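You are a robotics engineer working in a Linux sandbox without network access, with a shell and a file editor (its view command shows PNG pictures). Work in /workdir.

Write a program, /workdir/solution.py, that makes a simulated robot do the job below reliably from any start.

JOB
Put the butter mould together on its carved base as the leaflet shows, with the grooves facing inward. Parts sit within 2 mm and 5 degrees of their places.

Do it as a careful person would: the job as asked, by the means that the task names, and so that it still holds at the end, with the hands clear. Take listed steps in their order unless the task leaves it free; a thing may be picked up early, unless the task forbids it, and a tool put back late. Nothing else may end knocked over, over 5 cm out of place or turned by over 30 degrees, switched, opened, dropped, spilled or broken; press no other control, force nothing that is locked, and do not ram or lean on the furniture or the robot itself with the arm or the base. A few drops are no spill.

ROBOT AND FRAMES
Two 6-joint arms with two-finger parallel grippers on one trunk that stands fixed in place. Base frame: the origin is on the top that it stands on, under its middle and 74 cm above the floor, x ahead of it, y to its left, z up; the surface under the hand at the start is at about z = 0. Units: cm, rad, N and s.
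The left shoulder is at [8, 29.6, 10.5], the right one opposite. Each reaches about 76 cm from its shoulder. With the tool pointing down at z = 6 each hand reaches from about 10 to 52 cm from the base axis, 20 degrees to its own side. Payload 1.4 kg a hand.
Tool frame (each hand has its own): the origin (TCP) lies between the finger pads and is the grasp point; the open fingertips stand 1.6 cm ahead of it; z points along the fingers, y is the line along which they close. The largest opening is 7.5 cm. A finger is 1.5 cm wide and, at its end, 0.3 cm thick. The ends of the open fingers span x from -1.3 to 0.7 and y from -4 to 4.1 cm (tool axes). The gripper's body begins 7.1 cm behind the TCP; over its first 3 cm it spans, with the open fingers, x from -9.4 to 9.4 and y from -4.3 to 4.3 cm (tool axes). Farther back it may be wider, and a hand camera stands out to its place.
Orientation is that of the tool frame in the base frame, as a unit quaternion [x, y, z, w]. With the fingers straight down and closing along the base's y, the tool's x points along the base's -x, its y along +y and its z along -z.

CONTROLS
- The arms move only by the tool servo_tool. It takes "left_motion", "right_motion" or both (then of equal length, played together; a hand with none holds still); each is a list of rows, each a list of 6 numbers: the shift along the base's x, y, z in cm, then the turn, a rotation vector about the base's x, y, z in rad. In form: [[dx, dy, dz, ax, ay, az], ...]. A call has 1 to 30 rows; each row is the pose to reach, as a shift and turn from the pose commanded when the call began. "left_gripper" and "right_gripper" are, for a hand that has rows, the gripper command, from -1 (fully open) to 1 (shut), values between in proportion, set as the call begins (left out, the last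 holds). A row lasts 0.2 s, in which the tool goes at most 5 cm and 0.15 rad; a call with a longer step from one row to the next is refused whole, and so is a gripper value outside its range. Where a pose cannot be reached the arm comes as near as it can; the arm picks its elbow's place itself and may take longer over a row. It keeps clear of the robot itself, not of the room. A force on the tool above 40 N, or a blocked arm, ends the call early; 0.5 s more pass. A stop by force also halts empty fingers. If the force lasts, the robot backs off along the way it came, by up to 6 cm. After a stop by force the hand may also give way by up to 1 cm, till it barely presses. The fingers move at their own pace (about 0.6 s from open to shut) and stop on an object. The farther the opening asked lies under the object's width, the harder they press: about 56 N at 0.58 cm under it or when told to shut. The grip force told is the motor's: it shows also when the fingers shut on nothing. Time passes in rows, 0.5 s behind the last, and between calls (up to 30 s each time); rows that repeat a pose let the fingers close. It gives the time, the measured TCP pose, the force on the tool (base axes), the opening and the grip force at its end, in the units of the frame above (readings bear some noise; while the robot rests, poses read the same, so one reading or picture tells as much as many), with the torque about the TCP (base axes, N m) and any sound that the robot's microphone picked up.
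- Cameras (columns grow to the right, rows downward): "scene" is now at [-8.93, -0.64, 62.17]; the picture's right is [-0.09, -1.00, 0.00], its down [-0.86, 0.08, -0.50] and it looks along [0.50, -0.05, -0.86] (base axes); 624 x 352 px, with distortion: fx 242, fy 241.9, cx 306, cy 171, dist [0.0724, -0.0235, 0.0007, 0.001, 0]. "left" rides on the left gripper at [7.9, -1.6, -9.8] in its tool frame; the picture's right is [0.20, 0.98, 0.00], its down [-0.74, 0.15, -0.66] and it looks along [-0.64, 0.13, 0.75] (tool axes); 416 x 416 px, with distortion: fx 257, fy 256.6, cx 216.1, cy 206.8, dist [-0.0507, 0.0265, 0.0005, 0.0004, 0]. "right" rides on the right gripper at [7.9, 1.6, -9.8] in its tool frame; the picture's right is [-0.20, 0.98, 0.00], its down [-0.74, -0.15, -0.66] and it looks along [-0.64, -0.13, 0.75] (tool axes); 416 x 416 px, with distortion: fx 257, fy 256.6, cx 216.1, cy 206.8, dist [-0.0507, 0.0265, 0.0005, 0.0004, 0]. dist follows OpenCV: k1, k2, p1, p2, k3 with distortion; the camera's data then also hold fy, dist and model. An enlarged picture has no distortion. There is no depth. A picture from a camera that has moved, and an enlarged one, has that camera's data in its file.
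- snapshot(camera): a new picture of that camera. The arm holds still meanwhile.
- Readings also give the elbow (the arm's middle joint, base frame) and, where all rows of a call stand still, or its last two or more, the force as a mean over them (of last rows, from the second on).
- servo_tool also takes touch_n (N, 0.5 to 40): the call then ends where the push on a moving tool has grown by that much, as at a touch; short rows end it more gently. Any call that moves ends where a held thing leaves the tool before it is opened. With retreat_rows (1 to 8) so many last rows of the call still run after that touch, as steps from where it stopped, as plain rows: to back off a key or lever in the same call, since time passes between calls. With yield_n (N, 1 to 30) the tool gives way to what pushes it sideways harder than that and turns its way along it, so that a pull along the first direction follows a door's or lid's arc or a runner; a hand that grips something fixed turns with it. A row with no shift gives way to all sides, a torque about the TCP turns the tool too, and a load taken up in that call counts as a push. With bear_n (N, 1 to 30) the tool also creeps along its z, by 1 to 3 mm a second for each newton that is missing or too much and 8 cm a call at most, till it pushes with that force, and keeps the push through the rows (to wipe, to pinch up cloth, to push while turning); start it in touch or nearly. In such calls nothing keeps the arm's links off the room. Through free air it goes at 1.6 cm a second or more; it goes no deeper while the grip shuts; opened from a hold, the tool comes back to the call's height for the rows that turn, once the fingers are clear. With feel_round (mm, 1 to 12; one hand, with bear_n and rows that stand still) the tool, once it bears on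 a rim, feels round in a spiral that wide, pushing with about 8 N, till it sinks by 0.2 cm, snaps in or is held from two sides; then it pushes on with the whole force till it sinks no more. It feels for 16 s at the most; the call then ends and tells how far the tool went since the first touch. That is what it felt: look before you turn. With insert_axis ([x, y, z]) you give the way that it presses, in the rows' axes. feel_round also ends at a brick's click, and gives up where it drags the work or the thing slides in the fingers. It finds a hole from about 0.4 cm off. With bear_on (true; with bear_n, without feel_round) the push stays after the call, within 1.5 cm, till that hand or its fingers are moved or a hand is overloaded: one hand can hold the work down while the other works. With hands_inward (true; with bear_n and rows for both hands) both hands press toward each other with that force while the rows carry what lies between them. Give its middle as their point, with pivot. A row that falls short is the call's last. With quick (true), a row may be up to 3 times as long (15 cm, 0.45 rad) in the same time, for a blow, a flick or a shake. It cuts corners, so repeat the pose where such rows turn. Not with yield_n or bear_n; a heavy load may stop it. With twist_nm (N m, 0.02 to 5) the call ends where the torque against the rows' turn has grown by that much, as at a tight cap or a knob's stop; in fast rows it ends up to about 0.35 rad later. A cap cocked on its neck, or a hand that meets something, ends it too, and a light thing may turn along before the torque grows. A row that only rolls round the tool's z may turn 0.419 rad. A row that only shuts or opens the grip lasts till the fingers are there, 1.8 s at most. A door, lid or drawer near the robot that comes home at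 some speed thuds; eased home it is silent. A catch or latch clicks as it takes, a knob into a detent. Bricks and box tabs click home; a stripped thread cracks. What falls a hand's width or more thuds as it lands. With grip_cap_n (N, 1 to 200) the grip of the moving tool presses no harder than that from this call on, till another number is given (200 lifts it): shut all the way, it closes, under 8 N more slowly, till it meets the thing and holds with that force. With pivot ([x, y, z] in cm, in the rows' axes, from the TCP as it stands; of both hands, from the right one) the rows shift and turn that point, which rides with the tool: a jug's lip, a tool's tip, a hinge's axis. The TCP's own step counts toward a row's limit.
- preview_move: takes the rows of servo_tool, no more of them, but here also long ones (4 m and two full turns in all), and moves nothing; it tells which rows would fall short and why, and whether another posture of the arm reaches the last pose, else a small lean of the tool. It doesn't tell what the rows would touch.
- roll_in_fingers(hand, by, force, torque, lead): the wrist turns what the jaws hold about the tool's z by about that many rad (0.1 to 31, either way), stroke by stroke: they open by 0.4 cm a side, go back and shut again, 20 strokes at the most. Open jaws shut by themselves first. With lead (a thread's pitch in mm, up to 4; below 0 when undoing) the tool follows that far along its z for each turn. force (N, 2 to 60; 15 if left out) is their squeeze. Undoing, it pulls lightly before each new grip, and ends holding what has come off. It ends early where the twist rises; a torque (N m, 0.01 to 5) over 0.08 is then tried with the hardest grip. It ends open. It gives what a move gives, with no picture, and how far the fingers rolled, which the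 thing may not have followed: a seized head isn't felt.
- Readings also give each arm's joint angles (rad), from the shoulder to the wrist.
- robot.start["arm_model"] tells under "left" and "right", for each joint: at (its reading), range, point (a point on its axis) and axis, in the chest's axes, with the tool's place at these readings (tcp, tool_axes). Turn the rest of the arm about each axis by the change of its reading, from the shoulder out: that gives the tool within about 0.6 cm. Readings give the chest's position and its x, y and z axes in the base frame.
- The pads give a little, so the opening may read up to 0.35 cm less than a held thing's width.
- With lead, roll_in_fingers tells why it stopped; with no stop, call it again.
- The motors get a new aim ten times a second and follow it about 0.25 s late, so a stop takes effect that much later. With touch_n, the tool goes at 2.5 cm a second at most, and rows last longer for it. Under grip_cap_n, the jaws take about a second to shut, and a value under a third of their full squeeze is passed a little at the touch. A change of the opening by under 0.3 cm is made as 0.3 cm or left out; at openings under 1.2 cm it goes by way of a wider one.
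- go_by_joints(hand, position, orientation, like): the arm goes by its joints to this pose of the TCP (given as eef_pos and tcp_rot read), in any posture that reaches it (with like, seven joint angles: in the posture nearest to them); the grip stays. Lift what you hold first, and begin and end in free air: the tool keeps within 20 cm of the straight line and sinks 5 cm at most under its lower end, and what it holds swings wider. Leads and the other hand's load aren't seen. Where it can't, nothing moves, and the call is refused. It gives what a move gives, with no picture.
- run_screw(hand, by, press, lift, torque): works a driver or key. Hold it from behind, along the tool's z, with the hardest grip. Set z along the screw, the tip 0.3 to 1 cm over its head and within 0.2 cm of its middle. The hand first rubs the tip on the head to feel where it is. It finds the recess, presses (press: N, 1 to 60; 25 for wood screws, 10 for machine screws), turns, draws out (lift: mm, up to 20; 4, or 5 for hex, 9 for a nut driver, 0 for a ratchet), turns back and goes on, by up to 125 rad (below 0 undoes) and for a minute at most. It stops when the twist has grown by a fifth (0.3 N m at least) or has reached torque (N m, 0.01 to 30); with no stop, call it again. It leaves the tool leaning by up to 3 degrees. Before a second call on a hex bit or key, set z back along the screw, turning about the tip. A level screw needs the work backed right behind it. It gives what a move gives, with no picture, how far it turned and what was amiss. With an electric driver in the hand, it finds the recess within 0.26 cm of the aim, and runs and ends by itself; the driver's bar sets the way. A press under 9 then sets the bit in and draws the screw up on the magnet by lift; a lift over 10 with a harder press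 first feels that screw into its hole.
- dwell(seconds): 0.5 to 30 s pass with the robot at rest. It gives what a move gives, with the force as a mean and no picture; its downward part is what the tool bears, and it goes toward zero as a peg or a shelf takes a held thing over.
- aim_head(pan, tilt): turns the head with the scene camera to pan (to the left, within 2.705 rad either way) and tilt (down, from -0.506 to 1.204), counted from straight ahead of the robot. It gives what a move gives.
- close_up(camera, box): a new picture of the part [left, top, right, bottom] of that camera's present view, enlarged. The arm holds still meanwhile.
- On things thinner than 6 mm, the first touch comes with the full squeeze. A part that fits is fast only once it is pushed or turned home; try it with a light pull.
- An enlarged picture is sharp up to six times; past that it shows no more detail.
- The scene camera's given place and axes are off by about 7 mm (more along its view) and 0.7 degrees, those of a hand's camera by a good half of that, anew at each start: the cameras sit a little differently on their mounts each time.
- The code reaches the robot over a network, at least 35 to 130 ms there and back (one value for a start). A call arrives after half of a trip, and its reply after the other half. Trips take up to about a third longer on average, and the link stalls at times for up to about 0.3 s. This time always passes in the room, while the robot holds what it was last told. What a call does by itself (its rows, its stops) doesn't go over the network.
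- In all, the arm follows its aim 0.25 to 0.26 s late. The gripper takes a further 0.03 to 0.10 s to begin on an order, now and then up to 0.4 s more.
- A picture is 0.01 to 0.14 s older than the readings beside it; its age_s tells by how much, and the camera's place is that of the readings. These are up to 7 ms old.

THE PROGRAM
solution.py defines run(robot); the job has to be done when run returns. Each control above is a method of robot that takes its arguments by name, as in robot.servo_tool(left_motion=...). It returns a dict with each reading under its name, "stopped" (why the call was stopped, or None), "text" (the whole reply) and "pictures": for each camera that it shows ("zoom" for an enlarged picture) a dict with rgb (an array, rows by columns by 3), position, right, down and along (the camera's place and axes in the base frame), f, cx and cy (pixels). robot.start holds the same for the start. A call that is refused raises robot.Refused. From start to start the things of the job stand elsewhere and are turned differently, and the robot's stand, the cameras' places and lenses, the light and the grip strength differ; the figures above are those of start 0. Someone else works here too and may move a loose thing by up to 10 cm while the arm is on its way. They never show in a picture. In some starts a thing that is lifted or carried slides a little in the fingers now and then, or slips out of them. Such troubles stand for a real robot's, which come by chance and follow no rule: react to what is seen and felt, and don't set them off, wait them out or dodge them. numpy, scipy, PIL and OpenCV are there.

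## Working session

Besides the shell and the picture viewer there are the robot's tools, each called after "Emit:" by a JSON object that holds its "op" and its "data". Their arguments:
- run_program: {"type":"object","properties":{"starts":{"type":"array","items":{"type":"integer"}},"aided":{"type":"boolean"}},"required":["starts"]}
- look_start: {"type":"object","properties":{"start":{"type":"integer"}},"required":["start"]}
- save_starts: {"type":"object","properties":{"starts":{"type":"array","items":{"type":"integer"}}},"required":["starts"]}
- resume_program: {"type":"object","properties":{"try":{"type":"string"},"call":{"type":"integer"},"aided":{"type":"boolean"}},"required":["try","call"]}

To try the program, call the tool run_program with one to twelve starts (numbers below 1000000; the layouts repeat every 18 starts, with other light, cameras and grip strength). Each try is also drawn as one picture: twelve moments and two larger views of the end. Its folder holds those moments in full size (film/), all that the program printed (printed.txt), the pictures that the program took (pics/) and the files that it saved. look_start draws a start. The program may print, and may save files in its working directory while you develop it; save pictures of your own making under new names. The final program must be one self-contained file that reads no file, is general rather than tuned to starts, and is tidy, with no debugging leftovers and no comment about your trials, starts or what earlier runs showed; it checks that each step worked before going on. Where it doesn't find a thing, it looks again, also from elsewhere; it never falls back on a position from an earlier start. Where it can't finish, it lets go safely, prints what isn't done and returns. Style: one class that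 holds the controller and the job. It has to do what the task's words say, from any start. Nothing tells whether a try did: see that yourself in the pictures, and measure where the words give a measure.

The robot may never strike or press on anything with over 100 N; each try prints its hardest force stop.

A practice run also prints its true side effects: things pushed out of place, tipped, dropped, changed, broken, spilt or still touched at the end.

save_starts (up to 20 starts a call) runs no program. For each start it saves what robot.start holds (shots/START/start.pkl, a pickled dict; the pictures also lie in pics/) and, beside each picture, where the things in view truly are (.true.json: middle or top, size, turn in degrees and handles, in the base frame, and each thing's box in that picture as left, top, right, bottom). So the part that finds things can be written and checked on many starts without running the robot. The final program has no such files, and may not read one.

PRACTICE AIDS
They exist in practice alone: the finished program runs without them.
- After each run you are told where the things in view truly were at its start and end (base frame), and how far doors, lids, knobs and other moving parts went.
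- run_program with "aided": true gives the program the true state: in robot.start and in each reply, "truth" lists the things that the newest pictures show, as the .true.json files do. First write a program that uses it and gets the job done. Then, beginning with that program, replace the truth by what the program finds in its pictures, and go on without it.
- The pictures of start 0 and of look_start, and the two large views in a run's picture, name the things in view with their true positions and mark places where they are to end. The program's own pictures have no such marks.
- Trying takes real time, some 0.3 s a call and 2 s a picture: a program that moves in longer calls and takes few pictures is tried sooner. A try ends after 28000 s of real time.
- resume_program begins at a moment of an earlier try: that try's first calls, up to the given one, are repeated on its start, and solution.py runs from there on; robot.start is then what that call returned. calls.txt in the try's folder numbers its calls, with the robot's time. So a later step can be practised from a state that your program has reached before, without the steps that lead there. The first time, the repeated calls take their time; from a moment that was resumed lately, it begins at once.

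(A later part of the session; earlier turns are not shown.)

```bash
cd /workdir && cat src/c_vision.py; ls runs | tail -5; ls runs/023* | head -30
```

```text
# ---------------------------------------------------------------- pictures

GAMMA = 2.2
TABLE_TINT = np.array([-0.02, 0.3])


def ramp(value, low, high):
    return np.clip((value - low) / (high - low), 0, 1)


def camera_pose(picture):
    axes = np.array([picture["right"], picture["down"], picture["along"]]).T
    return pose(picture["position"], Rotation.from_matrix(axes).as_matrix())


def chroma(rgb, blur):
    smooth = cv2.GaussianBlur(rgb.astype(np.float32), (0, 0), blur) + 4
    return np.log(smooth[..., 0] / smooth[..., 1]), np.log(smooth[..., 1] / smooth[..., 2])


def table_tint(rgb, tint):
    """The chroma of the green table top in this picture, sought from a first guess."""
    samples = np.dstack(chroma(rgb, 2))[::4, ::4][rgb[::4, ::4, 1] > 40]
    samples = samples[samples[:, 1] - samples[:, 0] > 0.18]
    for radius in (0.2, 0.12, 0.08):
        close = samples[np.linalg.norm(samples - tint, axis=1) < radius]
        if len(close) > 300:
            tint = np.median(close, 0)
    return tint


def make_view(picture, carrier, mount, tint):
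    """A picture, ready for fitting. Its camera rides on carrier; tint is the table's chroma."""
    rgb = picture["rgb"].astype(np.float32)
    red, yellow = chroma(rgb, 0.8)
    red, yellow = red - tint[0], yellow - tint[1]
    wood = ramp(red + 0.25 * np.clip(yellow, 0, 0.6), 0.17, 0.33) * ramp(yellow, -0.04, 0.06)
    grey = cv2.GaussianBlur(yellow, (0, 0), 1.2) < -0.09
    linear = (rgb / 255) ** GAMMA
    warmth = linear[..., 0] - np.exp(GAMMA * tint[0]) * linear[..., 1]
    layers = np.dstack([linear.mean(2), warmth, wood, grey]).astype(np.float32)
    return Record(rgb=picture["rgb"], layers=layers, wood=wood, grey=grey, red=red, yellow=yellow,
                  carrier=carrier, mount=mount, size=np.array(rgb.shape[1::-1]),
                  focal=np.array([picture["f"], picture.get("fy", picture["f"])]),
                  centre=np.array([picture["cx"], picture["cy"]]),
                  lens=np.array(picture.get("dist", np.zeros(5)), float))


def eye(view):
    return view.carrier.pose @ view.mount


def project(view, points, frame=None):
    """Pixels and depths of points that are given in the base frame."""
    frame = eye(view) if frame is None else frame
    local = (points - frame[:3, 3]) @ frame[:3, :3]
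    flat = local[..., :2] / np.maximum(local[..., 2:], 0.5)
    if view.lens.any():
        k1, k2, p1, p2, k3 = view.lens
        x, y = flat[..., 0], flat[..., 1]
        r2 = np.minimum(x * x + y * y, 3.0)
        scale = 1 + r2 * (k1 + r2 * (k2 + r2 * k3))
        flat = np.stack([x * scale + 2 * p1 * x * y + p2 * (r2 + 2 * x * x),
                         y * scale + 2 * p2 * x * y + p1 * (r2 + 2 * y * y)], -1)
    return flat * view.focal + view.centre, local[..., 2]


def sight_lines(view, pixels):
    """Base-frame directions through the pixels, scaled to a depth of one."""
    flat = (np.asarray(pixels, float) - view.centre) / view.focal
    if view.lens.any():
        flat = cv2.undistortPoints(flat.reshape(-1, 1, 2), np.eye(3), view.lens).reshape(flat.shape)
    return np.concatenate([flat, np.ones(flat.shape[:-1] + (1,))], -1) @ eye(view)[:3, :3].T


def ground_point(view, pixels, height):
    origin, lines = eye(view)[:3, 3], sight_lines(view, pixels)
    return origin + lines * ((height - origin[2]) / np.minimum(lines[..., 2:], -0.05))


def in_frame(view, pixels, margin=0):
    return ((pixels > margin) & (pixels < view.size - 1 - margin)).all(-1)


def silhouette(view, things, scale=1.0):
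    mask = np.zeros(np.round(view.size[::-1] * scale).astype(int), np.uint8)
    frame = eye(view)
    for thing in things:
        for hull in thing.shape.hulls:
            pixels, depth = project(view, carry(thing.pose, hull), frame)
            if depth.min() > 1:
                spots = np.clip(((pixels + 0.5) * scale - 0.5) * 8, -3e4, 3e4).round().astype(np.int32)
                cv2.fillConvexPoly(mask, cv2.convexHull(spots), 1, cv2.LINE_8, 3)
    return mask


def veil(view, things, only=False):
    """Marks as hidden what lies within the things' silhouettes and looks like neither wood nor table.

    Grey counts as hidden too, unless only these things can stand in the way: then it is a pale background.
    """
    dark = view.layers[..., 0] < 0.35 * np.median(view.layers[..., 0])
    foreign = (view.wood < 0.5) & (dark | (np.hypot(view.red, view.yellow) > 0.14))
    inside = cv2.dilate(silhouette(view, things), np.ones((7, 7))) > 0
    pale = view.grey & ~inside & ~dark & only
    view.grey = view.grey | (cv2.morphologyEx((inside & foreign).astype(np.uint8), cv2.MORPH_OPEN, np.ones((3, 3))) > 0)
    view.layers[..., 3] = view.grey - 2.0 * pale
    return view


def cast(origin, lines, things, shrink=0.0):
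    """For each line: the depth at which it first meets a thing (or infinity), and a label of the face (or -1)."""
    depth, label = np.full(len(lines), np.inf), np.full(len(lines), -1)
    for index, thing in enumerate(things):
        rotation, boxes = thing.pose[:3, :3], thing.shape.boxes
        start, ways = (origin - thing.pose[:3, 3]) @ rotation, lines @ rotation
        ways = np.where(np.abs(ways) < 1e-9, 1e-9, ways)
        low, high = (thing.shape.bounds[:, None] - start) / ways
        near = np.flatnonzero(np.minimum(low, high).max(1) < np.maximum(low, high).min(1))
        if not len(near):
            continue
        ways = ways[near]
        low, high = (boxes[:, 0] + shrink - start) / ways[:, None], (boxes[:, 1] - shrink - start) / ways[:, None]
        for post in range(thing.shape.sharp, len(boxes)):
            square = (ways[:, :2] ** 2).sum(1)
            middle = -ways[:, :2] @ start[:2] / square
            half = np.maximum(middle ** 2 + ((boxes[post, 1, 0] - shrink) ** 2 - start[:2] @ start[:2]) / square, 0) ** 0.5
            low[:, post, :2], high[:, post, :2] = (middle - half)[:, None], (middle + half)[:, None]
        entries = np.minimum(low, high)
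        entry = entries.max(2)
        entry = np.where((entry < np.maximum(low, high).min(2)) & (entry > 0), entry, np.inf)
        first, rows = entry.argmin(1), np.arange(len(near))
        axis = entries[rows, first].argmax(1)
        level = boxes[first, (ways[rows, axis] < 0).astype(int), axis]
        face = np.where(first < thing.shape.sharp, axis + 3 * np.round(level * 20 + 1000).astype(int), first)
        closer = entry[rows, first] < depth[near]
        depth[near[closer]], label[near[closer]] = entry[rows, first][closer], index * 10000 + face[closer]
    return depth, label


def edges_from(origin, thing):
    """The thing's creases, and the lines where its round posts turn away from the origin."""
    place = carry(inverse(thing.pose), origin)
    edges = list(thing.shape.edges)
    for low, high in thing.shape.boxes[thing.shape.sharp:]:
        angle = np.arccos(min(high[0] / norm(place[:2]), 1))
        for side in (angle, -angle):
            foot = turn(Z * side) @ unit(place * (1, 1, 0)) * high[0]
            edges.append([foot + Z * (low[2] + 0.4), foot + Z * (high[2] - 0.4)])
    return np.array(edges)


def outline(view, things, spacing, only=None):
    """Points along the visible edges of the things (or of only one), with what lies to either side of them."""
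    frame = eye(view)
    local, points, ways, owners, lines = [], [], [], [], []
    for index, thing in enumerate(things):
        if only is not None and thing is not only:
            continue
        edges = edges_from(frame[:3, 3], thing)
        pixels, depth = project(view, carry(thing.pose, edges), frame)
        length = np.linalg.norm(pixels[:, 1] - pixels[:, 0], axis=1)
        counts = np.where(depth.max(1) > 2, np.clip(length / spacing, np.minimum(length / 4, 4), 150), 0).astype(int)
        line = np.repeat(np.arange(len(edges)), counts)
        share = (np.arange(len(line)) - (np.cumsum(counts) - counts)[line] + 1) / (counts[line] + 1)
        span = edges[line, 1] - edges[line, 0]
        local.append(edges[line, 0] + span * share[:, None])
        points.append(carry(thing.pose, local[-1]))
        ways.append(unit(span) @ thing.pose[:3, :3].T)
        owners.append(np.full(len(line), index))
        lines.append(line)
    local, points, ways, owners, lines = map(np.concatenate, (local, points, ways, owners, lines))
    pixels, depth = project(view, points, frame)
    keep = np.flatnonzero(in_frame(view, pixels, 4) & (depth > 2))
    keep = keep[cast(frame[:3, 3], points[keep] - frame[:3, 3], things, 0.003)[0] > 0.999]
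    local, points, ways, owners, lines, pixels = (a[keep] for a in (local, points, ways, owners, lines, pixels))
    along = unit(project(view, points + 0.01 * ways, frame)[0] - pixels)
    across = along[:, ::-1] * [1, -1]
    probes = pixels[:, None] + across[:, None] * np.array([-6, -3, -0.6, 0.6, 3, 6])[:, None]
    label = np.zeros((0, 6), int)
    if len(pixels):
        label = cast(frame[:3, 3], sight_lines(view, probes.reshape(-1, 2)), things)[1].reshape(-1, 6)
    rim = (label[:, 1:3] < 0).all(1).astype(int) - (label[:, 3:5] < 0).all(1)
    wide = (label[:, 1] == label[:, 2]) & (label[:, 3] == label[:, 4])
    alone = wide & (label[:, 0] == label[:, 2]) & (label[:, 3] == label[:, 5])
    usable = (label[:, 2] != label[:, 3]) & ((rim != 0) | wide)
    bias = np.where(alone, 0.15, np.where(rim != 0, 0.9, 0.4))
    bias = np.hypot(bias, np.where(points[:, 2] < 0.12, 0.1, 0.025) * view.focal[0] / depth[keep])
    return Record(view=view, local=local[usable], owners=owners[usable], lines=lines[usable], pixels=pixels[usable],
                  along=along[usable], across=across[usable], rim=rim[usable], bias=bias[usable])


def find_edges(marks, reach):
    """Adds to each outline point the three clearest edges within reach pixels across it."""
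    step = 0.5 if reach < 7 else 1.0
    offsets = np.arange(-reach - 3, reach + 3.01, step)
    slides = np.linspace(-3, 3, 5)
    grid = (marks.pixels[:, None, None] + marks.across[:, None, None] * offsets[:, None]
            + marks.along[:, None, None] * slides[:, None, None]).reshape(len(marks.pixels), -1, 2).astype(np.float32)
    profile = cv2.remap(marks.view.layers, grid[..., 0], grid[..., 1], cv2.INTER_LINEAR,
                        borderMode=cv2.BORDER_REPLICATE).reshape(len(grid), len(slides), -1, 4).mean(1)
    light, warmth, wood, grey = (np.ascontiguousarray(profile[..., k]) for k in range(4))
    taps = np.arange(-3, 3.01, step)
    slope = taps * np.exp(-taps ** 2 / 1.6)
    slope = (slope / slope[slope > 0].sum())[None].astype(np.float32)
    box = np.full((1, len(taps)), 1 / len(taps), np.float32)
    level = GAMMA * (cv2.filter2D(light, -1, box) ** (1 / GAMMA) + 0.06) ** GAMMA
    woody, hidden = cv2.filter2D(wood, -1, box), cv2.filter2D(np.maximum(grey, 0), -1, box) > 0.12
    rim, brightening = marks.rim[:, None], cv2.filter2D(light, -1, slope)
    outward = np.where(cv2.filter2D(grey, -1, box) < -0.12, -brightening, 2 * cv2.filter2D(warmth, -1, slope))
    change = np.where(rim != 0, rim * outward, np.abs(brightening))
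    trust = np.where(rim != 0, ramp(rim * cv2.filter2D(wood, -1, slope), 0.03, 0.25), ramp(woody, 0.4, 0.7))
    inner = np.abs(offsets[1:-1]) <= reach
    left, mid, right = change[:, :-2], change[:, 1:-1], change[:, 2:]
    strength = ramp(mid / level[:, 1:-1], 0.02, 0.16) * trust[:, 1:-1]
    strength *= (mid > left) & (mid >= right) & inner & ~hidden[:, 1:-1]
    place = offsets[1:-1] + step * 0.5 * (right - left) / np.maximum(2 * mid - left - right, 1e-6)
    best = np.argsort(-strength, 1)[:, :3]
    marks.strength = np.take_along_axis(strength, best, 1)
    marks.offsets = np.where(marks.strength > 0, np.take_along_axis(place, best, 1), 1e3)
    middle = len(offsets) // 2
    marks.open = ~hidden[:, middle] & (level[:, middle] > 0.3 * np.median(level))
    return marks


# ---------------------------------------------------------------- fitting

def link(child, parent, expected, spread, about=(0, 0, 0), axes=None):
    """The belief that child sits at expected in parent's frame (in the base frame, for None).

    spread is a 6 x 6 covariance or six standard deviations, for shifts of the child's point about
    and turns round it. It counts in the given axes of the parent's frame.
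    """
    spread = np.asarray(spread, float)
    weight = np.diag(1 / spread) if spread.ndim == 1 else np.linalg.inv(np.linalg.cholesky(spread))
    if axes is not None:
        weight = weight @ np.kron(np.eye(2), axes.T)
    return Record(child=child, parent=parent, expected=expected, weight=weight @ lever(expected[:3, :3] @ about))


def link_terms(links, slots):
    size = 6 * len(slots)
    matrix, vector = np.eye(size) * 1e-6, np.zeros(size)
    for bond in links:
        parent = np.eye(4) if bond.parent is None else bond.parent.pose
        goal = parent @ bond.expected
        weight = bond.weight @ np.kron(np.eye(2), parent[:3, :3].T)
        slope = np.zeros((6, size))
        if id(bond.child) in slots:
            slope[:, slots[id(bond.child)]] = weight
        if id(bond.parent) in slots:
            slope[:, slots[id(bond.parent)]] = -weight @ lever(goal[:3, 3] - parent[:3, 3])
        error = weight @ gap(bond.child.pose, goal)
        matrix += slope.T @ slope
        vector -= slope.T @ error
        bond.strain = norm(error)
    return matrix, vector


def edge_terms(marks, things, slots, slack):
    """Normal equations of one picture; edges more than about slack pixels off count little."""
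    view, frame = marks.view, eye(marks.view)
    frames = np.array([thing.pose for thing in things])[marks.owners]
    points = np.einsum("nij,nj->ni", frames[:, :3, :3], marks.local) + frames[:, :3, 3]
    pixels, depth = project(view, points, frame)
    misses = marks.offsets - ((pixels - marks.pixels) * marks.across).sum(1)[:, None]
    merit = marks.strength / (1 + (misses / slack) ** 2) ** 2
    rows, pick = np.arange(len(points)), merit.argmax(1)
    marks.miss, marks.merit = misses[rows, pick], merit[rows, pick]
    marks.met = marks.open & (marks.merit > 0.03) & (np.abs(marks.miss) < 1 + 2 * marks.bias)
    across = marks.across * view.focal
    flat = ((points - frame[:3, 3]) @ frame[:3, :2]) / depth[:, None]
    push = np.c_[across, -(across * flat).sum(1)] / depth[:, None] @ frame[:3, :3].T
    slope = np.zeros((len(points), 6 * len(slots)))
    for index, thing in enumerate(things):
        own = marks.owners == index
        if id(thing) in slots and own.any():
            slope[own, slots[id(thing)]] = np.c_[push[own], np.cross(points[own] - thing.pose[:3, 3], push[own])]
    if id(view.carrier) in slots:
        slope[:, slots[id(view.carrier)]] -= np.c_[push, np.cross(points - view.carrier.pose[:3, 3], push)]
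    _, group, members = np.unique(marks.owners * 1000 + marks.lines, return_inverse=True, return_counts=True)
    scatter = np.where(marks.rim != 0, 0.08, 0.3) * slack ** 2 + 0.1
    weight = marks.merit / (scatter + 0.5 * marks.bias ** 2 * members[group])
    return slope.T @ (slope * weight[:, None]), slope.T @ (weight * np.where(weight > 0, marks.miss, 0))


def turn_to_match(view, things, held, limit):
    """Turns the camera's carrier by up to limit, till the things' silhouettes lie best on the wood in the picture."""
    scale = 0.25
    pad = int(limit * view.focal[0] * scale) + 1
    canvas = Record(**{**vars(view), "centre": view.centre + pad / scale, "size": view.size + 2 * pad / scale})
    evidence = np.where(view.grey | (silhouette(view, held) > 0), 0, 2 * view.wood - 1).astype(np.float32)
    evidence = cv2.resize(evidence, None, fx=scale, fy=scale, interpolation=cv2.INTER_AREA)
    score = cv2.matchTemplate(silhouette(canvas, things, scale).astype(np.float32), evidence, cv2.TM_CCORR)
    shifts = np.dstack(np.meshgrid(*(np.arange(n) - pad for n in score.shape[::-1])))
    score -= 0.1 * np.abs(score).max() * (shifts ** 2).sum(2) / pad ** 2
    x, y = shifts.reshape(-1, 2)[score.argmax()] / scale / view.focal
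    frame = eye(view)
    view.carrier.pose = swing(frame[:3, 3], frame[:3, :3] @ (-y, x, 0)) @ view.carrier.pose


def fit(views, things, links, reaches, spacing=7):
    """Moves the links' children (things and camera carriers) till the things' edges meet the pictures'."""
    slots = {id(bond.child): slice(6 * k, 6 * k + 6) for k, bond in enumerate(links)}
    for reach in reaches:
        only = links[0].child if len(links) == 1 else None
        found = [outline(view, things, spacing, only) for view in views if things]
        found = [find_edges(marks, reach) for marks in found if len(marks.pixels)]
        for slack in (0.7 * reach, 0.5 * reach, 0.35 * reach, 0.35 * reach):
            matrix, vector = link_terms(links, slots)
            for marks in found:
                more, pull = edge_terms(marks, things, slots, max(slack, 0.8))
                matrix, vector = matrix + more, vector + pull
            step = np.linalg.solve(matrix, vector)
            for bond in links:
                bond.child.pose = nudge(bond.child.pose, step[slots[id(bond.child)]])
    return Record(found=found, things=things, links=links, covariance=np.linalg.inv(matrix))


def support(result, things, views=None):
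    """How many of the things' outline points lie open in the views, and the share that met an edge."""
    chosen = np.array([any(other is thing for thing in things) for other in result.things])
    seen, weight, met = 0, 1e-9, 0.0
    for marks in result.found:
        if views is None or any(marks.view is view for view in views):
            weights = (chosen[marks.owners] & marks.open) / (0.5 + marks.bias ** 2)
            seen, weight, met = seen + np.count_nonzero(weights), weight + weights.sum(), met + weights @ marks.met
    return seen, met / weight


def doubted(result, thing, least_share, views=None):
    seen, share = support(result, [thing], views)
    return seen > 12 and share < least_share


def refind(views, things, part, trials, spread, about, reaches=(9, 5, 3, 2)):
    """Fits the part alone from each trial pose, and leaves it where it meets the most edges. Gives its support."""
    outcomes = []
    for trial in trials:
        part.pose = trial
        bond = link(part, None, trial, spread, about, trial[:3, :3])
        outcomes.append((*support(fit(views, things, [bond], reaches, 5), [part]), part.pose))
    seen, share, part.pose = max(outcomes, key=lambda outcome: min(outcome[0], 30) * (outcome[1] - 0.6))
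    return seen, share
023_start136
023_start137
023_start138
023_start139
023_start142
runs/023_start126:
calls.txt
dev.txt
film
film.png
log.pkl
look001.jpg
look002.jpg
look003.jpg
look004.jpg
look005.jpg
look006.jpg
look007.jpg
look008.jpg
look009.jpg
look010.jpg
look011.jpg
look012.jpg
look013.jpg
look014.jpg
look015.jpg
look016.jpg
look017.jpg
look018.jpg
look019.jpg
look020.jpg
look021.jpg
look022.jpg
look023.jpg
look024.jpg
```

```bash
cd /workdir && tail -75 runs/023_start126/dev.txt | cut -c1-230; tail -25 runs/023_start126/calls.txt | cut -c1-200
```

```text
367 565s plan tie at [ 61.94 -18.94] n=1 right cost 9.0 slant 38 twist -40 pad [0.  0.  2.2] -> seat [-7.4  0.   5.8]
367 565s plan tie at [ 42.94 -18.57] n=1 right cost 7.2 slant 8 twist 0 pad [0.  0.  2.2] -> seat [7.4 0.  5.8]
367 565s plan tie at [ 42.94 -18.57] n=1 right cost 7.6 slant 8 twist 0 pad [0.  0.  2.2] -> seat [-7.4  0.   5.8]
367 565s plan tie at [ 42.94 -18.57] n=1 right cost 7.2 slant 8 twist 0 pad [0.  0.  2.2] -> seat [7.4 0.  5.8]
371 577s   look57 r sw=0.50 hand[-18.6 5.8 1.2 | -2.58 -1.51 0.29] st=2.2 base:108,0.84 tie:22,0.96 board:18,0.95 side:53,0.98 side:39,0.90 tie:67,0.64
371 577s plan tie at [ 43.56 -18.91] n=1 right cost 5.3 slant 8 twist 20 pad [0.  0.  2.2] -> seat [7.4 0.  5.8]
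374 581s   look58 r sw=0.00 hand[-0.6 0.7 -0.5 | -0.02 -0.08 0.15] st=0.6 base:87,0.81 side:17,1.00 side:33,0.85 tie:64,0.16
374 581s   look59 r sw=0.12 hand[-3.4 0.0 0.2 | -0.01 -0.36 -0.38] st=1.9 base:87,0.79 side:26,0.63 side:32,0.84 tie:84,0.50
374 581s   look60 r sw=0.22 hand[-3.4 0.0 0.2 | -0.01 -0.36 -0.38] st=1.9 base:87,0.79 side:26,0.63 side:32,0.84 tie:84,0.50
377 588s at grip [-0.4 0.6 -1.0 | -0.07 0.13 -0.03] F [-2.9, -1.6, -0.4] w 4.73
379 590s TROUBLE the fingers missed the tie
387 598s survey: base(31.8,-8.4,1.1) tie(61.9,-18.8,1.3) board(26.1,-7.5,5.0)S plunger(24.1,13.7,4.2) side(31.3,-12.1,4.5)S side(32.4,-4.7,4.6)S board(37.6,-9.2,5.0)S tie(42.8,-18.9,1.3)
387 598s plan tie at [ 61.92 -18.83] n=1 right cost 10.3 slant 38 twist -55 pad [0.  0.  2.2] -> seat [7.4 0.  5.8]
387 598s plan tie at [ 61.92 -18.83] n=1 right cost 10.3 slant 38 twist -55 pad [0.  0.  2.2] -> seat [-7.4  0.   5.8]
387 598s plan tie at [ 42.85 -18.93] n=1 right cost 8.4 slant 30 twist 0 pad [0.  0.  2.2] -> seat [7.4 0.  5.8]
387 598s plan tie at [ 42.85 -18.93] n=1 right cost 4.5 slant 30 twist 0 pad [0.  0.  2.4] -> seat [-7.4  0.   5.8]
387 598s plan tie at [ 42.85 -18.93] n=1 right cost 4.5 slant 30 twist 0 pad [0.  0.  2.4] -> seat [-7.4  0.   5.8]
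391 610s   look61 r sw=0.15 hand[-5.5 -1.1 1.2 | -0.16 -0.54 0.11] st=2.1 base:85,0.71 side:64,0.82 side:25,0.71 board:35,0.54 tie:35,0.66
391 610s   look62 r sw=0.25 hand[-5.7 -6.0 2.8 | -0.56 -1.17 0.25] st=3.5 base:92,0.61 side:52,0.64 board:28,0.61 tie:35,0.69
391 610s plan tie at [ 43.53 -18.85] n=1 right cost 4.8 slant 23 twist 0 pad [0.  0.  2.6] -> seat [-7.4  0.   5.8]
394 614s   look63 r sw=0.00 hand[0.2 -0.3 1.6 | -0.04 -0.41 0.13] st=0.8 base:73,0.80 side:54,0.56 board:39,0.39 tie:71,0.65
394 614s   look64 r sw=0.11 hand[0.1 -0.3 0.7 | -0.04 -0.24 0.11] st=0.5 base:78,0.71 side:50,0.53 board:40,0.38 tie:71,0.67
394 614s   look65 r sw=0.21 hand[0.1 -0.3 0.7 | -0.04 -0.24 0.11] st=0.5 base:78,0.71 side:50,0.53 board:40,0.38 tie:71,0.67
397 621s at grip [-0.3 0.6 -2.5 | 0.05 0.34 -0.18] F [0.6, 0.4, -0.8] w 3.07
399 624s plan tie at [ 43.45 -18.65] n=1 right cost 4.1 slant 23 twist 0 pad [0.  0.  2.6] -> seat [-7.4  0.   5.8]
404 628s   look66 r sw=0.13 hand[4.2 -1.8 -3.2 | 0.34 0.48 -0.22] st=2.4 base:179,0.94 board:55,0.96 plunger:35,1.00 side:85,0.92 side:90,0.99 board:44,0.98 tie:80,0.83 load[-8.5 -0.4 3.0 | -0.08 -0.16 0.05]
408 634s   look67 r sw=0.00 hand[0.6 1.0 1.4 | 0.03 -0.11 0.03] st=0.9 base:179,0.96 board:65,0.97 plunger:25,1.00 side:121,0.92 side:126,0.97 board:42,0.93 tie:74,0.94 load[-0.5 -0.2 1.2 | -0.02 -0.73 -0.17]
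411 638s   look68 r sw=0.00 hand[-0.2 0.2 0.4 | 0.03 -0.01 -0.02] st=0.4 base:179,0.95 board:68,0.95 plunger:38,1.00 side:122,0.93 side:120,0.97 board:41,0.95 tie:69,0.93 load[0.0 -0.1 0.1 | -0.07 -0.14 -0.11]
411 638s hover seen [1.1 0.7 -1.8 | 0.55 -0.21 0.14] F [0.0, 0.7, -1.0] w 1.1
412 644s entered [0.3 1.3 0.4 | -0.13 0.23 0.12] F [-2.5, -1.1, -2.0] w 1.1
416 649s   look69 r sw=0.00 hand[0.5 -0.5 -0.2 | 0.07 0.15 -0.15] st=0.8 base:187,0.95 board:72,0.96 plunger:39,0.90 side:117,0.93 side:121,0.99 board:43,0.98 tie:52,0.89 load[-0.1 -0.0 0.1 | -0.01 0.66 0.02]
416 649s down seen [-3.3 -2.0 3.0 | -1.85 0.75 -0.32] F [1.4, -0.3, 0.7] w 1.1
419 654s   look70 r sw=0.00 hand[-0.1 -0.0 -0.1 | -0.02 0.06 0.05] st=0.3 base:186,0.95 board:68,0.97 plunger:38,0.97 side:117,0.89 side:120,0.98 board:43,0.97 tie:67,0.90 load[-0.2 -0.1 0.2 | -0.09 0.09 0.10]
419 654s down seen [-0.1 -0.6 0.0 | -0.13 0.80 -0.28] F [0.8, -1.1, 0.7] w 1.1
423 657s   look71 r sw=0.00 hand[-0.7 0.3 -0.8 | -0.09 0.19 0.05] st=0.7 base:177,0.96 board:67,0.98 plunger:38,0.97 side:113,0.92 side:127,0.96 board:61,0.98 tie:90,0.98
423 657s seat tie 114 0.95 [-0.5 -0.3 0.2 | -0.31 0.83 0.25]
423 657s plan tie at [ 61.97 -18.83] n=1 right cost 10.4 slant 38 twist -55 pad [0.  0.  2.2] -> seat [7.4 0.  5.8]
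428 666s   look72 r sw=0.16 hand[-0.1 2.5 -1.3 | 0.18 0.23 0.17] st=0.7 tie:70,0.97
428 666s plan tie at [ 61.91 -18.91] n=1 right cost 10.4 slant 38 twist -55 pad [0.  0.  2.2] -> seat [7.4 0.  5.8]
431 670s   look73 r sw=0.13 hand[0.0 1.6 -1.3 | 0.03 0.18 0.08] st=0.7 tie:97,0.95
434 677s at grip [0.1 0.1 -1.9 | 0.00 0.12 0.05] F [2.6, 0.9, 1.6] w 7.51
436 679s plan tie at [ 61.39 -18.97] n=1 right cost 2.6 slant 38 twist -0 pad [0.  0.  2.2] -> seat [7.4 0.  5.8]
441 685s   look74 r sw=0.16 hand[1.6 -2.0 2.5 | -0.58 -0.70 -0.55] st=1.8 base:145,0.93 tie:88,0.90 board:62,0.95 plunger:70,0.99 side:99,0.91 side:103,0.97 board:19,1.00 tie:42,0.87 load[-0.7 -0.3 -2.0 | 0.04 -0.24 -0.14]
445 691s   look75 r sw=0.00 hand[-0.0 0.9 1.2 | 0.05 -0.18 0.18] st=1.1 base:147,0.93 tie:80,0.81 board:32,0.94 plunger:60,0.98 side:101,0.88 side:75,0.88 board:11,1.00 tie:29,0.87 load[0.0 -0.1 0.6 | 0.02 0.35 -0.04]
448 696s   look76 r sw=0.00 hand[-0.1 0.3 -0.7 | -0.12 0.03 0.09] st=0.9 base:155,0.94 tie:81,0.85 board:29,0.97 plunger:60,1.00 side:90,0.88 side:75,0.86 board:12,0.91 tie:36,0.87 load[-0.0 -0.0 -0.2 | 0.08 -0.20 -0.04]
448 696s hover seen [-0.6 0.6 -2.3 | 0.38 -0.07 -0.06] F [3.0, 1.6, 0.7] w 1.04
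449 701s entered [0.8 0.4 -0.0 | -0.15 0.09 0.03] F [-2.8, -1.6, -3.4] w 1.04
453 706s   look77 r sw=0.00 hand[0.5 -0.1 0.4 | 0.05 -0.07 -0.06] st=0.5 base:157,0.95 tie:73,0.76 board:27,1.00 plunger:60,0.97 side:67,0.98 side:73,0.87 board:13,1.00 tie:59,0.89 load[-0.1 -0.1 -0.0 | 0.07 -0.08 0.07]
453 706s down seen [-0.8 -0.9 1.5 | -0.45 -0.08 -0.32] F [-1.6, -0.4, 0.0] w 1.04
457 710s   look78 r sw=0.00 hand[-0.1 -0.1 -0.0 | 0.06 0.04 -0.00] st=0.5 base:148,0.94 tie:93,0.92 board:38,0.95 plunger:61,0.98 side:56,0.95 side:96,0.93 board:19,0.95 tie:36,0.77
457 710s seat tie 128 0.92 [-0.7 -0.9 0.4 | 0.13 0.13 -0.19]
457 710s plan plunger at [23.99 13.64] n=1 right cost 0.4 slant 15 twist 0 pad [0.  0.  7.1] -> seat [0.  0.  2.2]
461 715s   look79 r sw=0.16 hand[0.5 -0.4 -0.7 | -0.04 0.26 -0.09] st=0.5 plunger:87,0.94
461 715s plan plunger at [23.96 13.66] n=1 right cost 0.4 slant 15 twist 0 pad [0.  0.  7.1] -> seat [0.  0.  2.2]
464 718s   look80 r sw=0.00 hand[0.0 0.1 -0.2 | 0.00 0.03 -0.01] st=0.2 plunger:84,0.94
467 725s at grip [0.9 0.9 -0.4 | -0.11 -0.09 -0.01] F [0.9, 1.3, 0.2] w 5.05
472 733s TEST drop plunger 9.3
475 736s TROUBLE the plunger slipped out of the fingers
482 742s survey: base(31.5,-8.4,1.1) tie(24.4,-7.1,7.1)S board(25.9,-7.4,5.1)S side(30.9,-12.0,4.6)S side(32.2,-4.7,4.6)S board(37.3,-9.3,5.1)S tie(39.0,-9.6,7.1)S plunger(25.9,11.4,4.2)
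482 742s plan plunger at [25.9  11.37] n=1 right cost 0.4 slant 15 twist 0 pad [0.  0.  7.1] -> seat [0.  0.  2.2]
486 751s   look81 r sw=0.00 hand[0.5 0.0 0.3 | 0.08 0.00 -0.06] st=0.3 plunger:89,0.94
486 751s plan plunger at [25.84 11.37] n=1 right cost 0.4 slant 15 twist 0 pad [0.  0.  7.1] -> seat [0.  0.  2.2]
489 754s   look82 r sw=0.00 hand[0.0 0.1 -0.2 | -0.01 -0.02 -0.00] st=0.1 plunger:85,0.91
492 761s at grip [0.2 0.4 -1.6 | -0.20 -0.02 -0.13] F [2.3, 4.1, 1.6] w 4.96
494 763s plan plunger at [25.86 11.33] n=1 right cost 0.3 slant 15 twist -0 pad [-0.  -0.   7.1] -> seat [0.  0.  2.2]
499 768s   look83 r sw=0.14 hand[-1.2 -0.3 1.0 | 0.22 0.43 0.13] st=1.1 base:157,0.90 tie:78,0.92 board:40,1.00 side:61,0.97 side:52,0.95 board:33,0.97 tie:65,0.89 plunger:193,0.91 load[-0.0 -0.3 -2.1 | -0.03 -0.31 -0.09]
503 775s   look84 r sw=0.00 hand[0.2 1.1 -0.3 | -0.00 0.04 0.00] st=0.6 base:191,0.96 tie:79,0.98 board:53,0.90 side:114,0.93 side:61,0.95 tie:58,0.90 plunger:166,0.98 load[0.3 0.0 -0.2 | -0.11 -0.32 0.04]
506 780s   look85 r sw=0.00 hand[0.3 -0.3 -0.2 | -0.03 0.05 -0.07] st=0.4 base:194,0.95 tie:83,0.95 board:39,0.85 side:105,0.85 side:65,0.97 tie:57,0.90 plunger:146,0.98 load[-0.0 0.0 0.1 | 0.11 0.12 0.06]
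506 780s hover seen [-0.9 1.1 -2.2 | 0.18 -0.08 -0.14] F [0.8, -0.1, -1.1] w 2.84
507 785s entered [-0.5 0.2 -0.1 | -0.06 -0.08 -0.02] F [-0.6, -0.7, -1.8] w 2.84
513 792s   look86 r sw=0.00 hand[0.1 0.2 -0.1 | 0.02 -0.01 -0.04] st=0.2 base:221,0.96 tie:117,0.93 board:82,0.99 side:131,0.97 side:79,0.98 tie:30,0.77 plunger:37,0.81 load[-0.2 -0.0 -0.1 | 0.12 0.47 0.03]
513 792s down seen [-0.2 -0.3 1.6 | 0.38 -0.27 -0.30] F [1.2, 1.9, 1.6] w 2.84
517 795s   look87 r sw=0.00 hand[-0.1 0.0 -0.5 | 0.01 0.02 0.02] st=0.5 base:174,0.94 tie:97,0.94 board:68,1.00 side:112,0.96 side:96,0.98 board:12,1.00 tie:45,0.84 plunger:41,0.81
517 795s seat plunger 91 0.72 [-0.5 -0.6 0.9 | 0.46 -0.20 -0.25]
523 800s survey: base(31.5,-8.4,1.1) tie(24.3,-7.1,7.2)S board(25.8,-7.4,5.1)S side(30.8,-12.0,4.6)S side(32.2,-4.8,4.6)S board(37.3,-9.3,5.1)S tie(38.9,-9.6,7.1)S plunger(31.5,-8.4,6.5)S
499 768.7 s close_up
500 771.4 s servo_tool
501 775.4 s servo_tool
502 775.5 s snapshot
503 775.6 s close_up
504 779.9 s servo_tool
505 780.0 s snapshot
506 780.2 s close_up
507 785.2 s servo_tool
508 786.6 s servo_tool
509 788.2 s servo_tool
510 789.9 s servo_tool
511 791.5 s servo_tool
512 791.6 s snapshot
513 791.8 s close_up
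514 793.0 s servo_tool
515 794.7 s servo_tool
516 794.8 s snapshot
517 794.9 s close_up
518 796.5 s servo_tool
519 800.1 s servo_tool
520 800.2 s snapshot
521 800.4 s close_up
522 800.5 s close_up
523 800.6 s close_up
```

```bash
cd /workdir && tail -60 runs/023_start142/dev.txt | cut -c1-230; cat src/d_arm.py src/g_hand.py
```

```text
369 544s plan tie at [49.56 39.57] n=1 left cost 1.1 slant 15 twist 0 pad [ 0.  -0.   2.6] -> seat [-7.4  0.   5.8]
374 550s   look69 l sw=0.19 hand[4.3 -0.1 -6.5 | -0.16 1.11 -0.12] st=2.1 base:305,0.86 board:41,0.98 side:98,0.93 tie:115,0.92 plunger:44,0.99 side:157,0.96 board:16,1.00 tie:71,0.72 load[-1.0 0.1 4.8 | 0.08 1.56 0.17]
378 556s   look70 l sw=0.00 hand[-0.1 -0.4 -0.6 | 0.08 0.08 0.01] st=0.4 base:248,0.89 board:28,1.00 side:107,0.95 tie:72,0.96 plunger:74,0.98 side:134,0.94 board:39,0.83 tie:58,0.74 load[-0.1 -0.1 0.0 | 0.06 0.30 -0.14]
381 561s   look71 l sw=0.00 hand[0.2 0.3 0.1 | 0.07 -0.05 0.00] st=0.5 base:245,0.89 board:28,1.00 side:111,0.96 tie:70,0.98 plunger:75,0.98 side:135,0.94 board:40,0.95 tie:78,0.74 load[0.2 0.0 -0.4 | 0.06 0.37 0.13]
381 561s hover seen [0.4 0.9 -1.0 | 1.30 -0.30 -0.06] F [-1.3, 1.0, -1.3] w 1.1
382 566s entered [-1.9 -0.2 -0.4 | 0.13 -0.08 0.02] F [6.4, -4.9, 1.8] w 1.1
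386 571s   look72 l sw=0.00 hand[0.1 -0.3 0.4 | 0.02 -0.04 -0.09] st=0.5 base:236,0.90 board:26,0.96 side:107,0.94 tie:64,0.97 plunger:71,0.97 side:130,0.96 board:31,1.00 tie:81,0.53 load[-2.0 -0.1 0.1 | -0.01 0.51 -0.01]
386 571s   look73 l sw=-1.00 hand[0.1 -0.3 0.4 | 0.02 -0.03 -0.08] st=0.5 base:236,0.89 board:26,0.96 side:125,0.81 tie:64,0.97 plunger:71,0.97 side:135,0.97 board:31,1.00 tie:47,0.73 load[-0.4 0.1 1.0 | -0.03 -0.42 0.01]
386 571s down seen [-0.5 0.9 -4.6 | 25.45 -1.96 0.95] F [-3.4, 3.2, -1.2] w 1.1
390 580s   look74 l sw=0.14 hand[0.4 0.4 -1.4 | 0.43 -0.17 -0.16] st=1.1 base:170,0.87 board:22,0.92 side:81,0.97 tie:52,0.94 side:113,0.86 board:21,0.77 tie:41,0.45 load[0.7 0.5 -2.4 | -0.02 0.18 0.10]
390 580s down seen [-0.5 -0.7 -0.9 | -0.34 1.01 -0.10] F [1.0, -0.4, -0.5] w 1.09
394 583s   look75 l sw=0.00 hand[-0.0 0.8 0.4 | -0.10 0.23 0.12] st=1.1 base:143,0.89 board:38,1.00 side:83,0.98 tie:77,0.95 plunger:21,1.00 side:127,0.50 board:27,1.00 tie:49,0.59
394 583s seat tie 61 0.56 [-0.4 0.3 -0.5 | 0.28 -0.37 0.09]
394 583s seat tie 61 0.56 [-0.4 0.3 -0.5 | 0.28 -0.37 0.09]
394 583s plan plunger at [59.55 21.64] n=1 left cost 1.6 slant 30 twist 0 pad [0.  0.  7.1] -> seat [0.  0.  2.2]
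398 587s   look76 l sw=0.15 hand[-0.3 -1.1 -0.1 | -0.54 0.09 -0.00] st=1.0 plunger:72,0.87
398 587s plan plunger at [59.58 21.66] n=1 left cost 1.6 slant 30 twist 0 pad [0.  0.  7.1] -> seat [0.  0.  2.2]
401 591s   look77 l sw=0.13 hand[-0.5 -0.0 0.1 | -0.24 0.10 -0.01] st=0.6 plunger:59,0.92
404 598s at grip [2.7 0.3 -1.6 | 0.41 1.07 0.17] F [0.8, 0.1, 0.0] w 4.99
410 606s TEST drop plunger 8.1
412 608s TROUBLE the plunger slipped out of the fingers
415 608s seat tie 19 0.49 [0.6 -0.5 0.4 | -0.49 -0.20 0.72]
415 608s seat tie 31 0.65 [3.2 1.4 3.7 | -0.51 -19.81 0.36]
415 608s seat tie 59 0.82 [-0.8 0.5 -0.2 | 0.42 -0.19 -0.67]
415 608s seat tie 47 0.85 [3.0 1.0 2.7 | 1.88 -19.81 -1.32]
415 608s survey: base(41.3,11.0,1.1) board(41.1,16.8,5.0)S side(45.0,11.0,4.6)S tie(40.8,18.7,7.4)T20 side(37.6,10.9,4.6)S board(41.3,5.1,5.0)S tie(41.4,3.9,7.4)T20 plunger(55.4,20.4,4.2)
415 608s plan tie none
415 608s TROUBLE no way to take the tie
418 608s survey: base(41.3,11.0,1.1) board(41.1,16.8,5.0)S side(45.0,11.0,4.5)S tie(40.8,18.7,7.4)T20 side(37.6,10.8,4.6)S board(41.4,5.1,5.0)S tie(41.3,3.9,7.4)T20 plunger(55.4,20.4,4.2)
418 608s plan tie none
418 608s TROUBLE no way to take the tie
421 608s survey: base(41.3,11.0,1.1) board(41.1,16.8,5.0)S side(45.0,11.0,4.5)S tie(40.8,18.7,7.4)T20 side(37.6,10.8,4.6)S board(41.4,5.1,5.0)S tie(41.3,3.9,7.4)T20 plunger(55.4,20.4,4.2)
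421 608s plan tie none
421 608s TROUBLE no way to take the tie
421 608s Traceback (most recent call last):
  File "solution.py", line 1858, in build
    self.advance(self.next_kind())
    ~~~~~~~~~~~~^^^^^^^^^^^^^^^^^^
  File "solution.py", line 1809, in advance
    arm = self.take(part, seats)
  File "solution.py", line 1939, in take
    arm=super().take(part,seats)
  File "solution.py", line 1644, in take
    raise RuntimeError(f"no way to take the {part.kind}")
RuntimeError: no way to take the tie

During handling of the above exception, another exception occurred:

Traceback (most recent call last):
  File "solution.py", line 1993, in go
    try: getattr(b,job)()
         ~~~~~~~~~~~~~~^^
  File "solution.py", line 1860, in build
    self.report(trouble)
    ~~~~~~~~~~~^^^^^^^^^
  File "solution.py", line 1950, in report
    if s.same>=3: raise KeyError('stuck')
                  ^^^^^^^^^^^^^^^^^^^^^^^
KeyError: 'stuck'



# ---------------------------------------------------------------- arms

SHOULDERS = {"left": (6, 30, 10.5), "right": (6, -30, 10.5)}
LOW = np.array([-2.55, -1.536, -1.536, -1.536, -1.536, -2.06])
HIGH = np.array([2.55, 2.06, 1.483, 1.536, 1.536, 2.06])
AXES = [2, 1, 1, 1, 2, 0]
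OFFSETS = [(0, 0, 0), (2, 0, 0), (0, 0, 26.4), (24.5, 0, 6), (7.4, 0, 0), (0, 0, 0)]
FLANGE = pose((16.63, 0, -4.4), [[0, 0, 1], [0, 1, 0], [-1, 0, 0]])
DOWN = np.diag([-1.0, 1.0, -1.0])
SWEEP = np.array([40, 40, 35, 20, 18, 9])
FULL_OPENING = 7.5
TIP = np.array([0.1, 0, 1.3])
FINGER = np.array([(-4.55, 0.11, -3.5), (-0.59, -0.09, 1.2), (0.76, -0.09, 1.2),
                   (0.76, 0.2, 1.2), (0.75, 0.67, -1.41), (0.8, 1.7, -4.0)])
FOOT = shape([(-5, 3.3, -10.3, 10.3, -10.5, -9), (-5, 5, -5, 5, -10.5, 4)])
LIMBS = {1: shape([(-4, 4, -4.5, 4.5, -3, 31)]),
         2: shape([(-4, 8, -4, 4, -4, 9.5), (6, 26, -3.2, 3.2, 2.8, 9.2)]),
         3: shape([(-3.5, 11, -3.7, 3.7, -3.5, 8)]),
         6: shape([(-7.6, -1.2, -3.2, 3.2, -19, -10), (-9.4, 0.8, -4.3, 4.3, -10, -5.6),
                   (0, 10.2, -3.3, 3.3, -12.4, -9.2)])}
PAWS = shape([(-5, 0.8, -5.5, 5.5, -5.6, 1.4)])


def chain(root, angles):
    """The frames of an arm's six links and of its tool, for any number of postures."""
    frames, frame = [], root
    for axis, offset, angle in zip(AXES, OFFSETS, np.moveaxis(np.asarray(angles, float), -1, 0)):
        joint = np.tile(pose(offset), angle.shape + (1, 1))
        a, b = (axis + 1) % 3, (axis + 2) % 3
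        joint[..., a, a] = joint[..., b, b] = np.cos(angle)
        joint[..., b, a], joint[..., a, b] = np.sin(angle), -np.sin(angle)
        frame = frame @ joint
        frames.append(frame)
    return np.stack(frames + [frame @ FLANGE], -3)


def posture(root, tools):
    """The joint angles that bring the tool to the poses; NaN where the arm is too short."""
    wrist = inverse(root) @ tools @ inverse(FLANGE)
    x, y, z = np.moveaxis(wrist[..., :3, 3], -1, 0)
    yaw = np.arctan2(y, x)
    cos, sin = np.cos(yaw)[..., None], np.sin(yaw)[..., None]
    outward = cos * wrist[..., 0, :3] + sin * wrist[..., 1, :3]
    sideways = cos * wrist[..., 1, :3] - sin * wrist[..., 0, :3]
    pitch = np.arctan2(-wrist[..., 2, 0], outward[..., 0])
    reach, rise = np.hypot(x, y) - 2 - 7.4 * np.cos(pitch), z + 7.4 * np.sin(pitch)
    span = np.hypot(reach, rise)
    with np.errstate(invalid="ignore"):
        upper = np.arctan2(rise, reach) + np.arccos((26.4 ** 2 + span ** 2 - 24.5 ** 2 - 6 ** 2) / (52.8 * span))
    fore = np.arctan2(6, 24.5) - np.arctan2(rise - 26.4 * np.sin(upper), reach - 26.4 * np.cos(upper))
    return np.stack([yaw, np.pi / 2 - upper, fore + upper - np.pi / 2, pitch - fore,
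                     np.arcsin(np.clip(sideways[..., 0], -1, 1)),
                     np.arctan2(-sideways[..., 2], sideways[..., 1])], -1)


def leeway(angles):
    """How far the postures stay from the joints' limits and from a stretched elbow."""
    free = np.minimum(angles - LOW, HIGH - angles).min(-1)
    return np.nan_to_num(np.minimum(free, (angles[..., 2] + 1.2) / 2), nan=-1.0)


def balls(solid, margin):
    """Spheres (x, y, z, radius) that fill the solid's boxes and mark their corners."""
    out = []
    for box in solid.boxes:
        radius = (box[1] - box[0]).min() / 2
        counts = np.ceil((box[1] - box[0]) / max(2 * radius, 1.5) + 0.5).astype(int)
        lines = [np.unique(np.linspace(a + radius, b - radius, n).round(3)) for a, b, n in zip(*box, counts)]
        out += [(*centre, radius + margin) for centre in itertools.product(*lines)]
        out += [(*corner, margin / 2) for corner in corners(box)]
    return np.array(out)


def finger_balls(opening):
    levels = [(TIP[2], -0.65, 0.3, 0.02), (0.5, -1.2, 0.42, 0.1), (-0.4, -2, 0.55, 0.2), (-1.4, -2.8, 0.75, 0.3),
              (-2.7, -3.9, 1.25, 0.4), (-4, -5, 1.8, 0.5), (-5.6, -9.3, 2.3, 0.5)]
    out = []
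    for (z, back, thickness, margin), side in itertools.product(levels, (1, -1)):
        for x in np.linspace(back, 0.8, min(5, int(2.5 - back))):
            out.append((x, side * (opening / 2 + thickness), z, margin))
            if z > -2:
                out.append((x, side * opening / 2, z, min(margin, 0.15)))
    return np.array(out)


LIMB_BALLS = {index: balls(solid, 1.0) for index, solid in LIMBS.items()}


def box_distance(points, boxes):
    beyond = np.maximum(boxes[..., 0, :] - points, points - boxes[..., 1, :])
    return np.sqrt((np.maximum(beyond, 0) ** 2).sum(-1)) + np.minimum(beyond.max(-1), 0)


def clearance(frames, spheres, things, floor=-np.inf):
    """For each frame, the free distance (up to 5 cm) between the spheres that it carries and the things."""
    points = spheres[:, :3] @ frames[:, :3, :3].transpose(0, 2, 1) + frames[:, None, :3, 3]
    radii = spheres[:, 3]
    least = np.minimum((points[..., 2] - radii).min(1) - floor, 5.0)
    middle = spheres[:, :3].mean(0)
    extent = (np.linalg.norm(spheres[:, :3] - middle, axis=1) + radii).max()
    middles = frames[:, :3, :3] @ middle + frames[:, :3, 3]
    for thing in things:
        into = inverse(thing.pose)
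        near = np.flatnonzero(box_distance(carry(into, middles), thing.shape.bounds) - extent < least)
        if len(near):
            local = carry(into, points[near])
            free = box_distance(local, thing.shape.bounds) - radii
            rows, columns = np.nonzero(free < least[near, None])
            free[rows, columns] = box_distance(local[rows, columns, None], thing.shape.boxes).min(1) - radii[columns]
            least[near] = np.minimum(least[near], free.min(1))
    return least


# ---------------------------------------------------------------- hand cameras

def finger_outline(opening):
    """Points on the rims of both fingers, and the way along the rim that has the finger on its right."""
    shares = (np.linspace(0.08, 0.8, 14), np.linspace(0.3, 0.7, 3), [0.5], np.linspace(0.1, 0.85, 8),
              np.linspace(0.2, 0.8, 8))
    spans = np.diff(FINGER, axis=0)
    points = np.array([start + span * s for start, span, own in zip(FINGER, spans, shares) for s in own])
    ways = np.repeat(spans, [len(own) for own in shares], 0)
    points = points + Y * opening / 2
    return np.r_[points, points * (1, -1, 1)], np.r_[ways, ways * (-1, 1, -1)]


def hand_shape(opening):
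    finger = np.r_[FINGER, corners(np.array([(-9.3, 0, -7), (0.8, 2.3, -5.6)]))] + Y * opening / 2
    return Record(hulls=[finger, finger * (1, -1, 1), corners(np.array([(-9.4, -5, -9), (1, 5, -6)]))])


def true_mount(picture, mount, opening):
    """Where a hand's camera truly sits, from the dark fingers in its picture; and the share of rim that fits."""
    view = make_view(picture, Record(pose=np.eye(4)), mount, TABLE_TINT)
    light = cv2.GaussianBlur(view.layers[..., 0], (0, 0), 0.5)
    points, ways = finger_outline(opening)
    spread, step = np.repeat([0.4, 0.005], 3), np.zeros(6)
    taps = np.arange(-3, 3.01, 0.5)
    slope = (taps * np.exp(-taps ** 2 / 1.6) / 1.55)[None]
    rows = np.arange(len(points))
    for reach in (18, 12, 7, 4, 2.5, 2):
        pixels = project(view, points, nudge(mount, step * spread))[0]
        across = unit(project(view, points + 0.01 * ways, nudge(mount, step * spread))[0] - pixels)[:, ::-1] * (1, -1)
        offsets = np.arange(-reach - 3, reach + 3.01, 0.5)
        grid = (pixels[:, None] + across[:, None] * offsets[:, None]).astype(np.float32)
        profile = cv2.remap(light, grid[..., 0], grid[..., 1], cv2.INTER_LINEAR, borderMode=cv2.BORDER_REPLICATE)
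        rise = cv2.filter2D(profile, -1, slope)
        contrast = (rise / (cv2.blur(profile, (13, 1)) + 0.004))[:, 6:-6]
        near = contrast.argmax(1)[:, None] + np.arange(3, 10)
        weights = np.maximum(rise[rows[:, None], near], 1e-6) ** 4
        edges = pixels + across * ((weights * offsets[near]).sum(1) / weights.sum(1))[:, None]
        clear = ramp(contrast.max(1), 0.1, 0.4)

        def misses(guess):
            return ((project(view, points, nudge(mount, guess * spread))[0] - edges) * across).sum(1)

        step = least_squares(lambda guess: np.r_[np.arctan(misses(guess) / (0.3 * reach)) * clear * 1.5, guess], step).x
    return nudge(mount, step * spread), float(np.mean((np.abs(misses(step)) < 0.8) & (clear > 0.5)))
```

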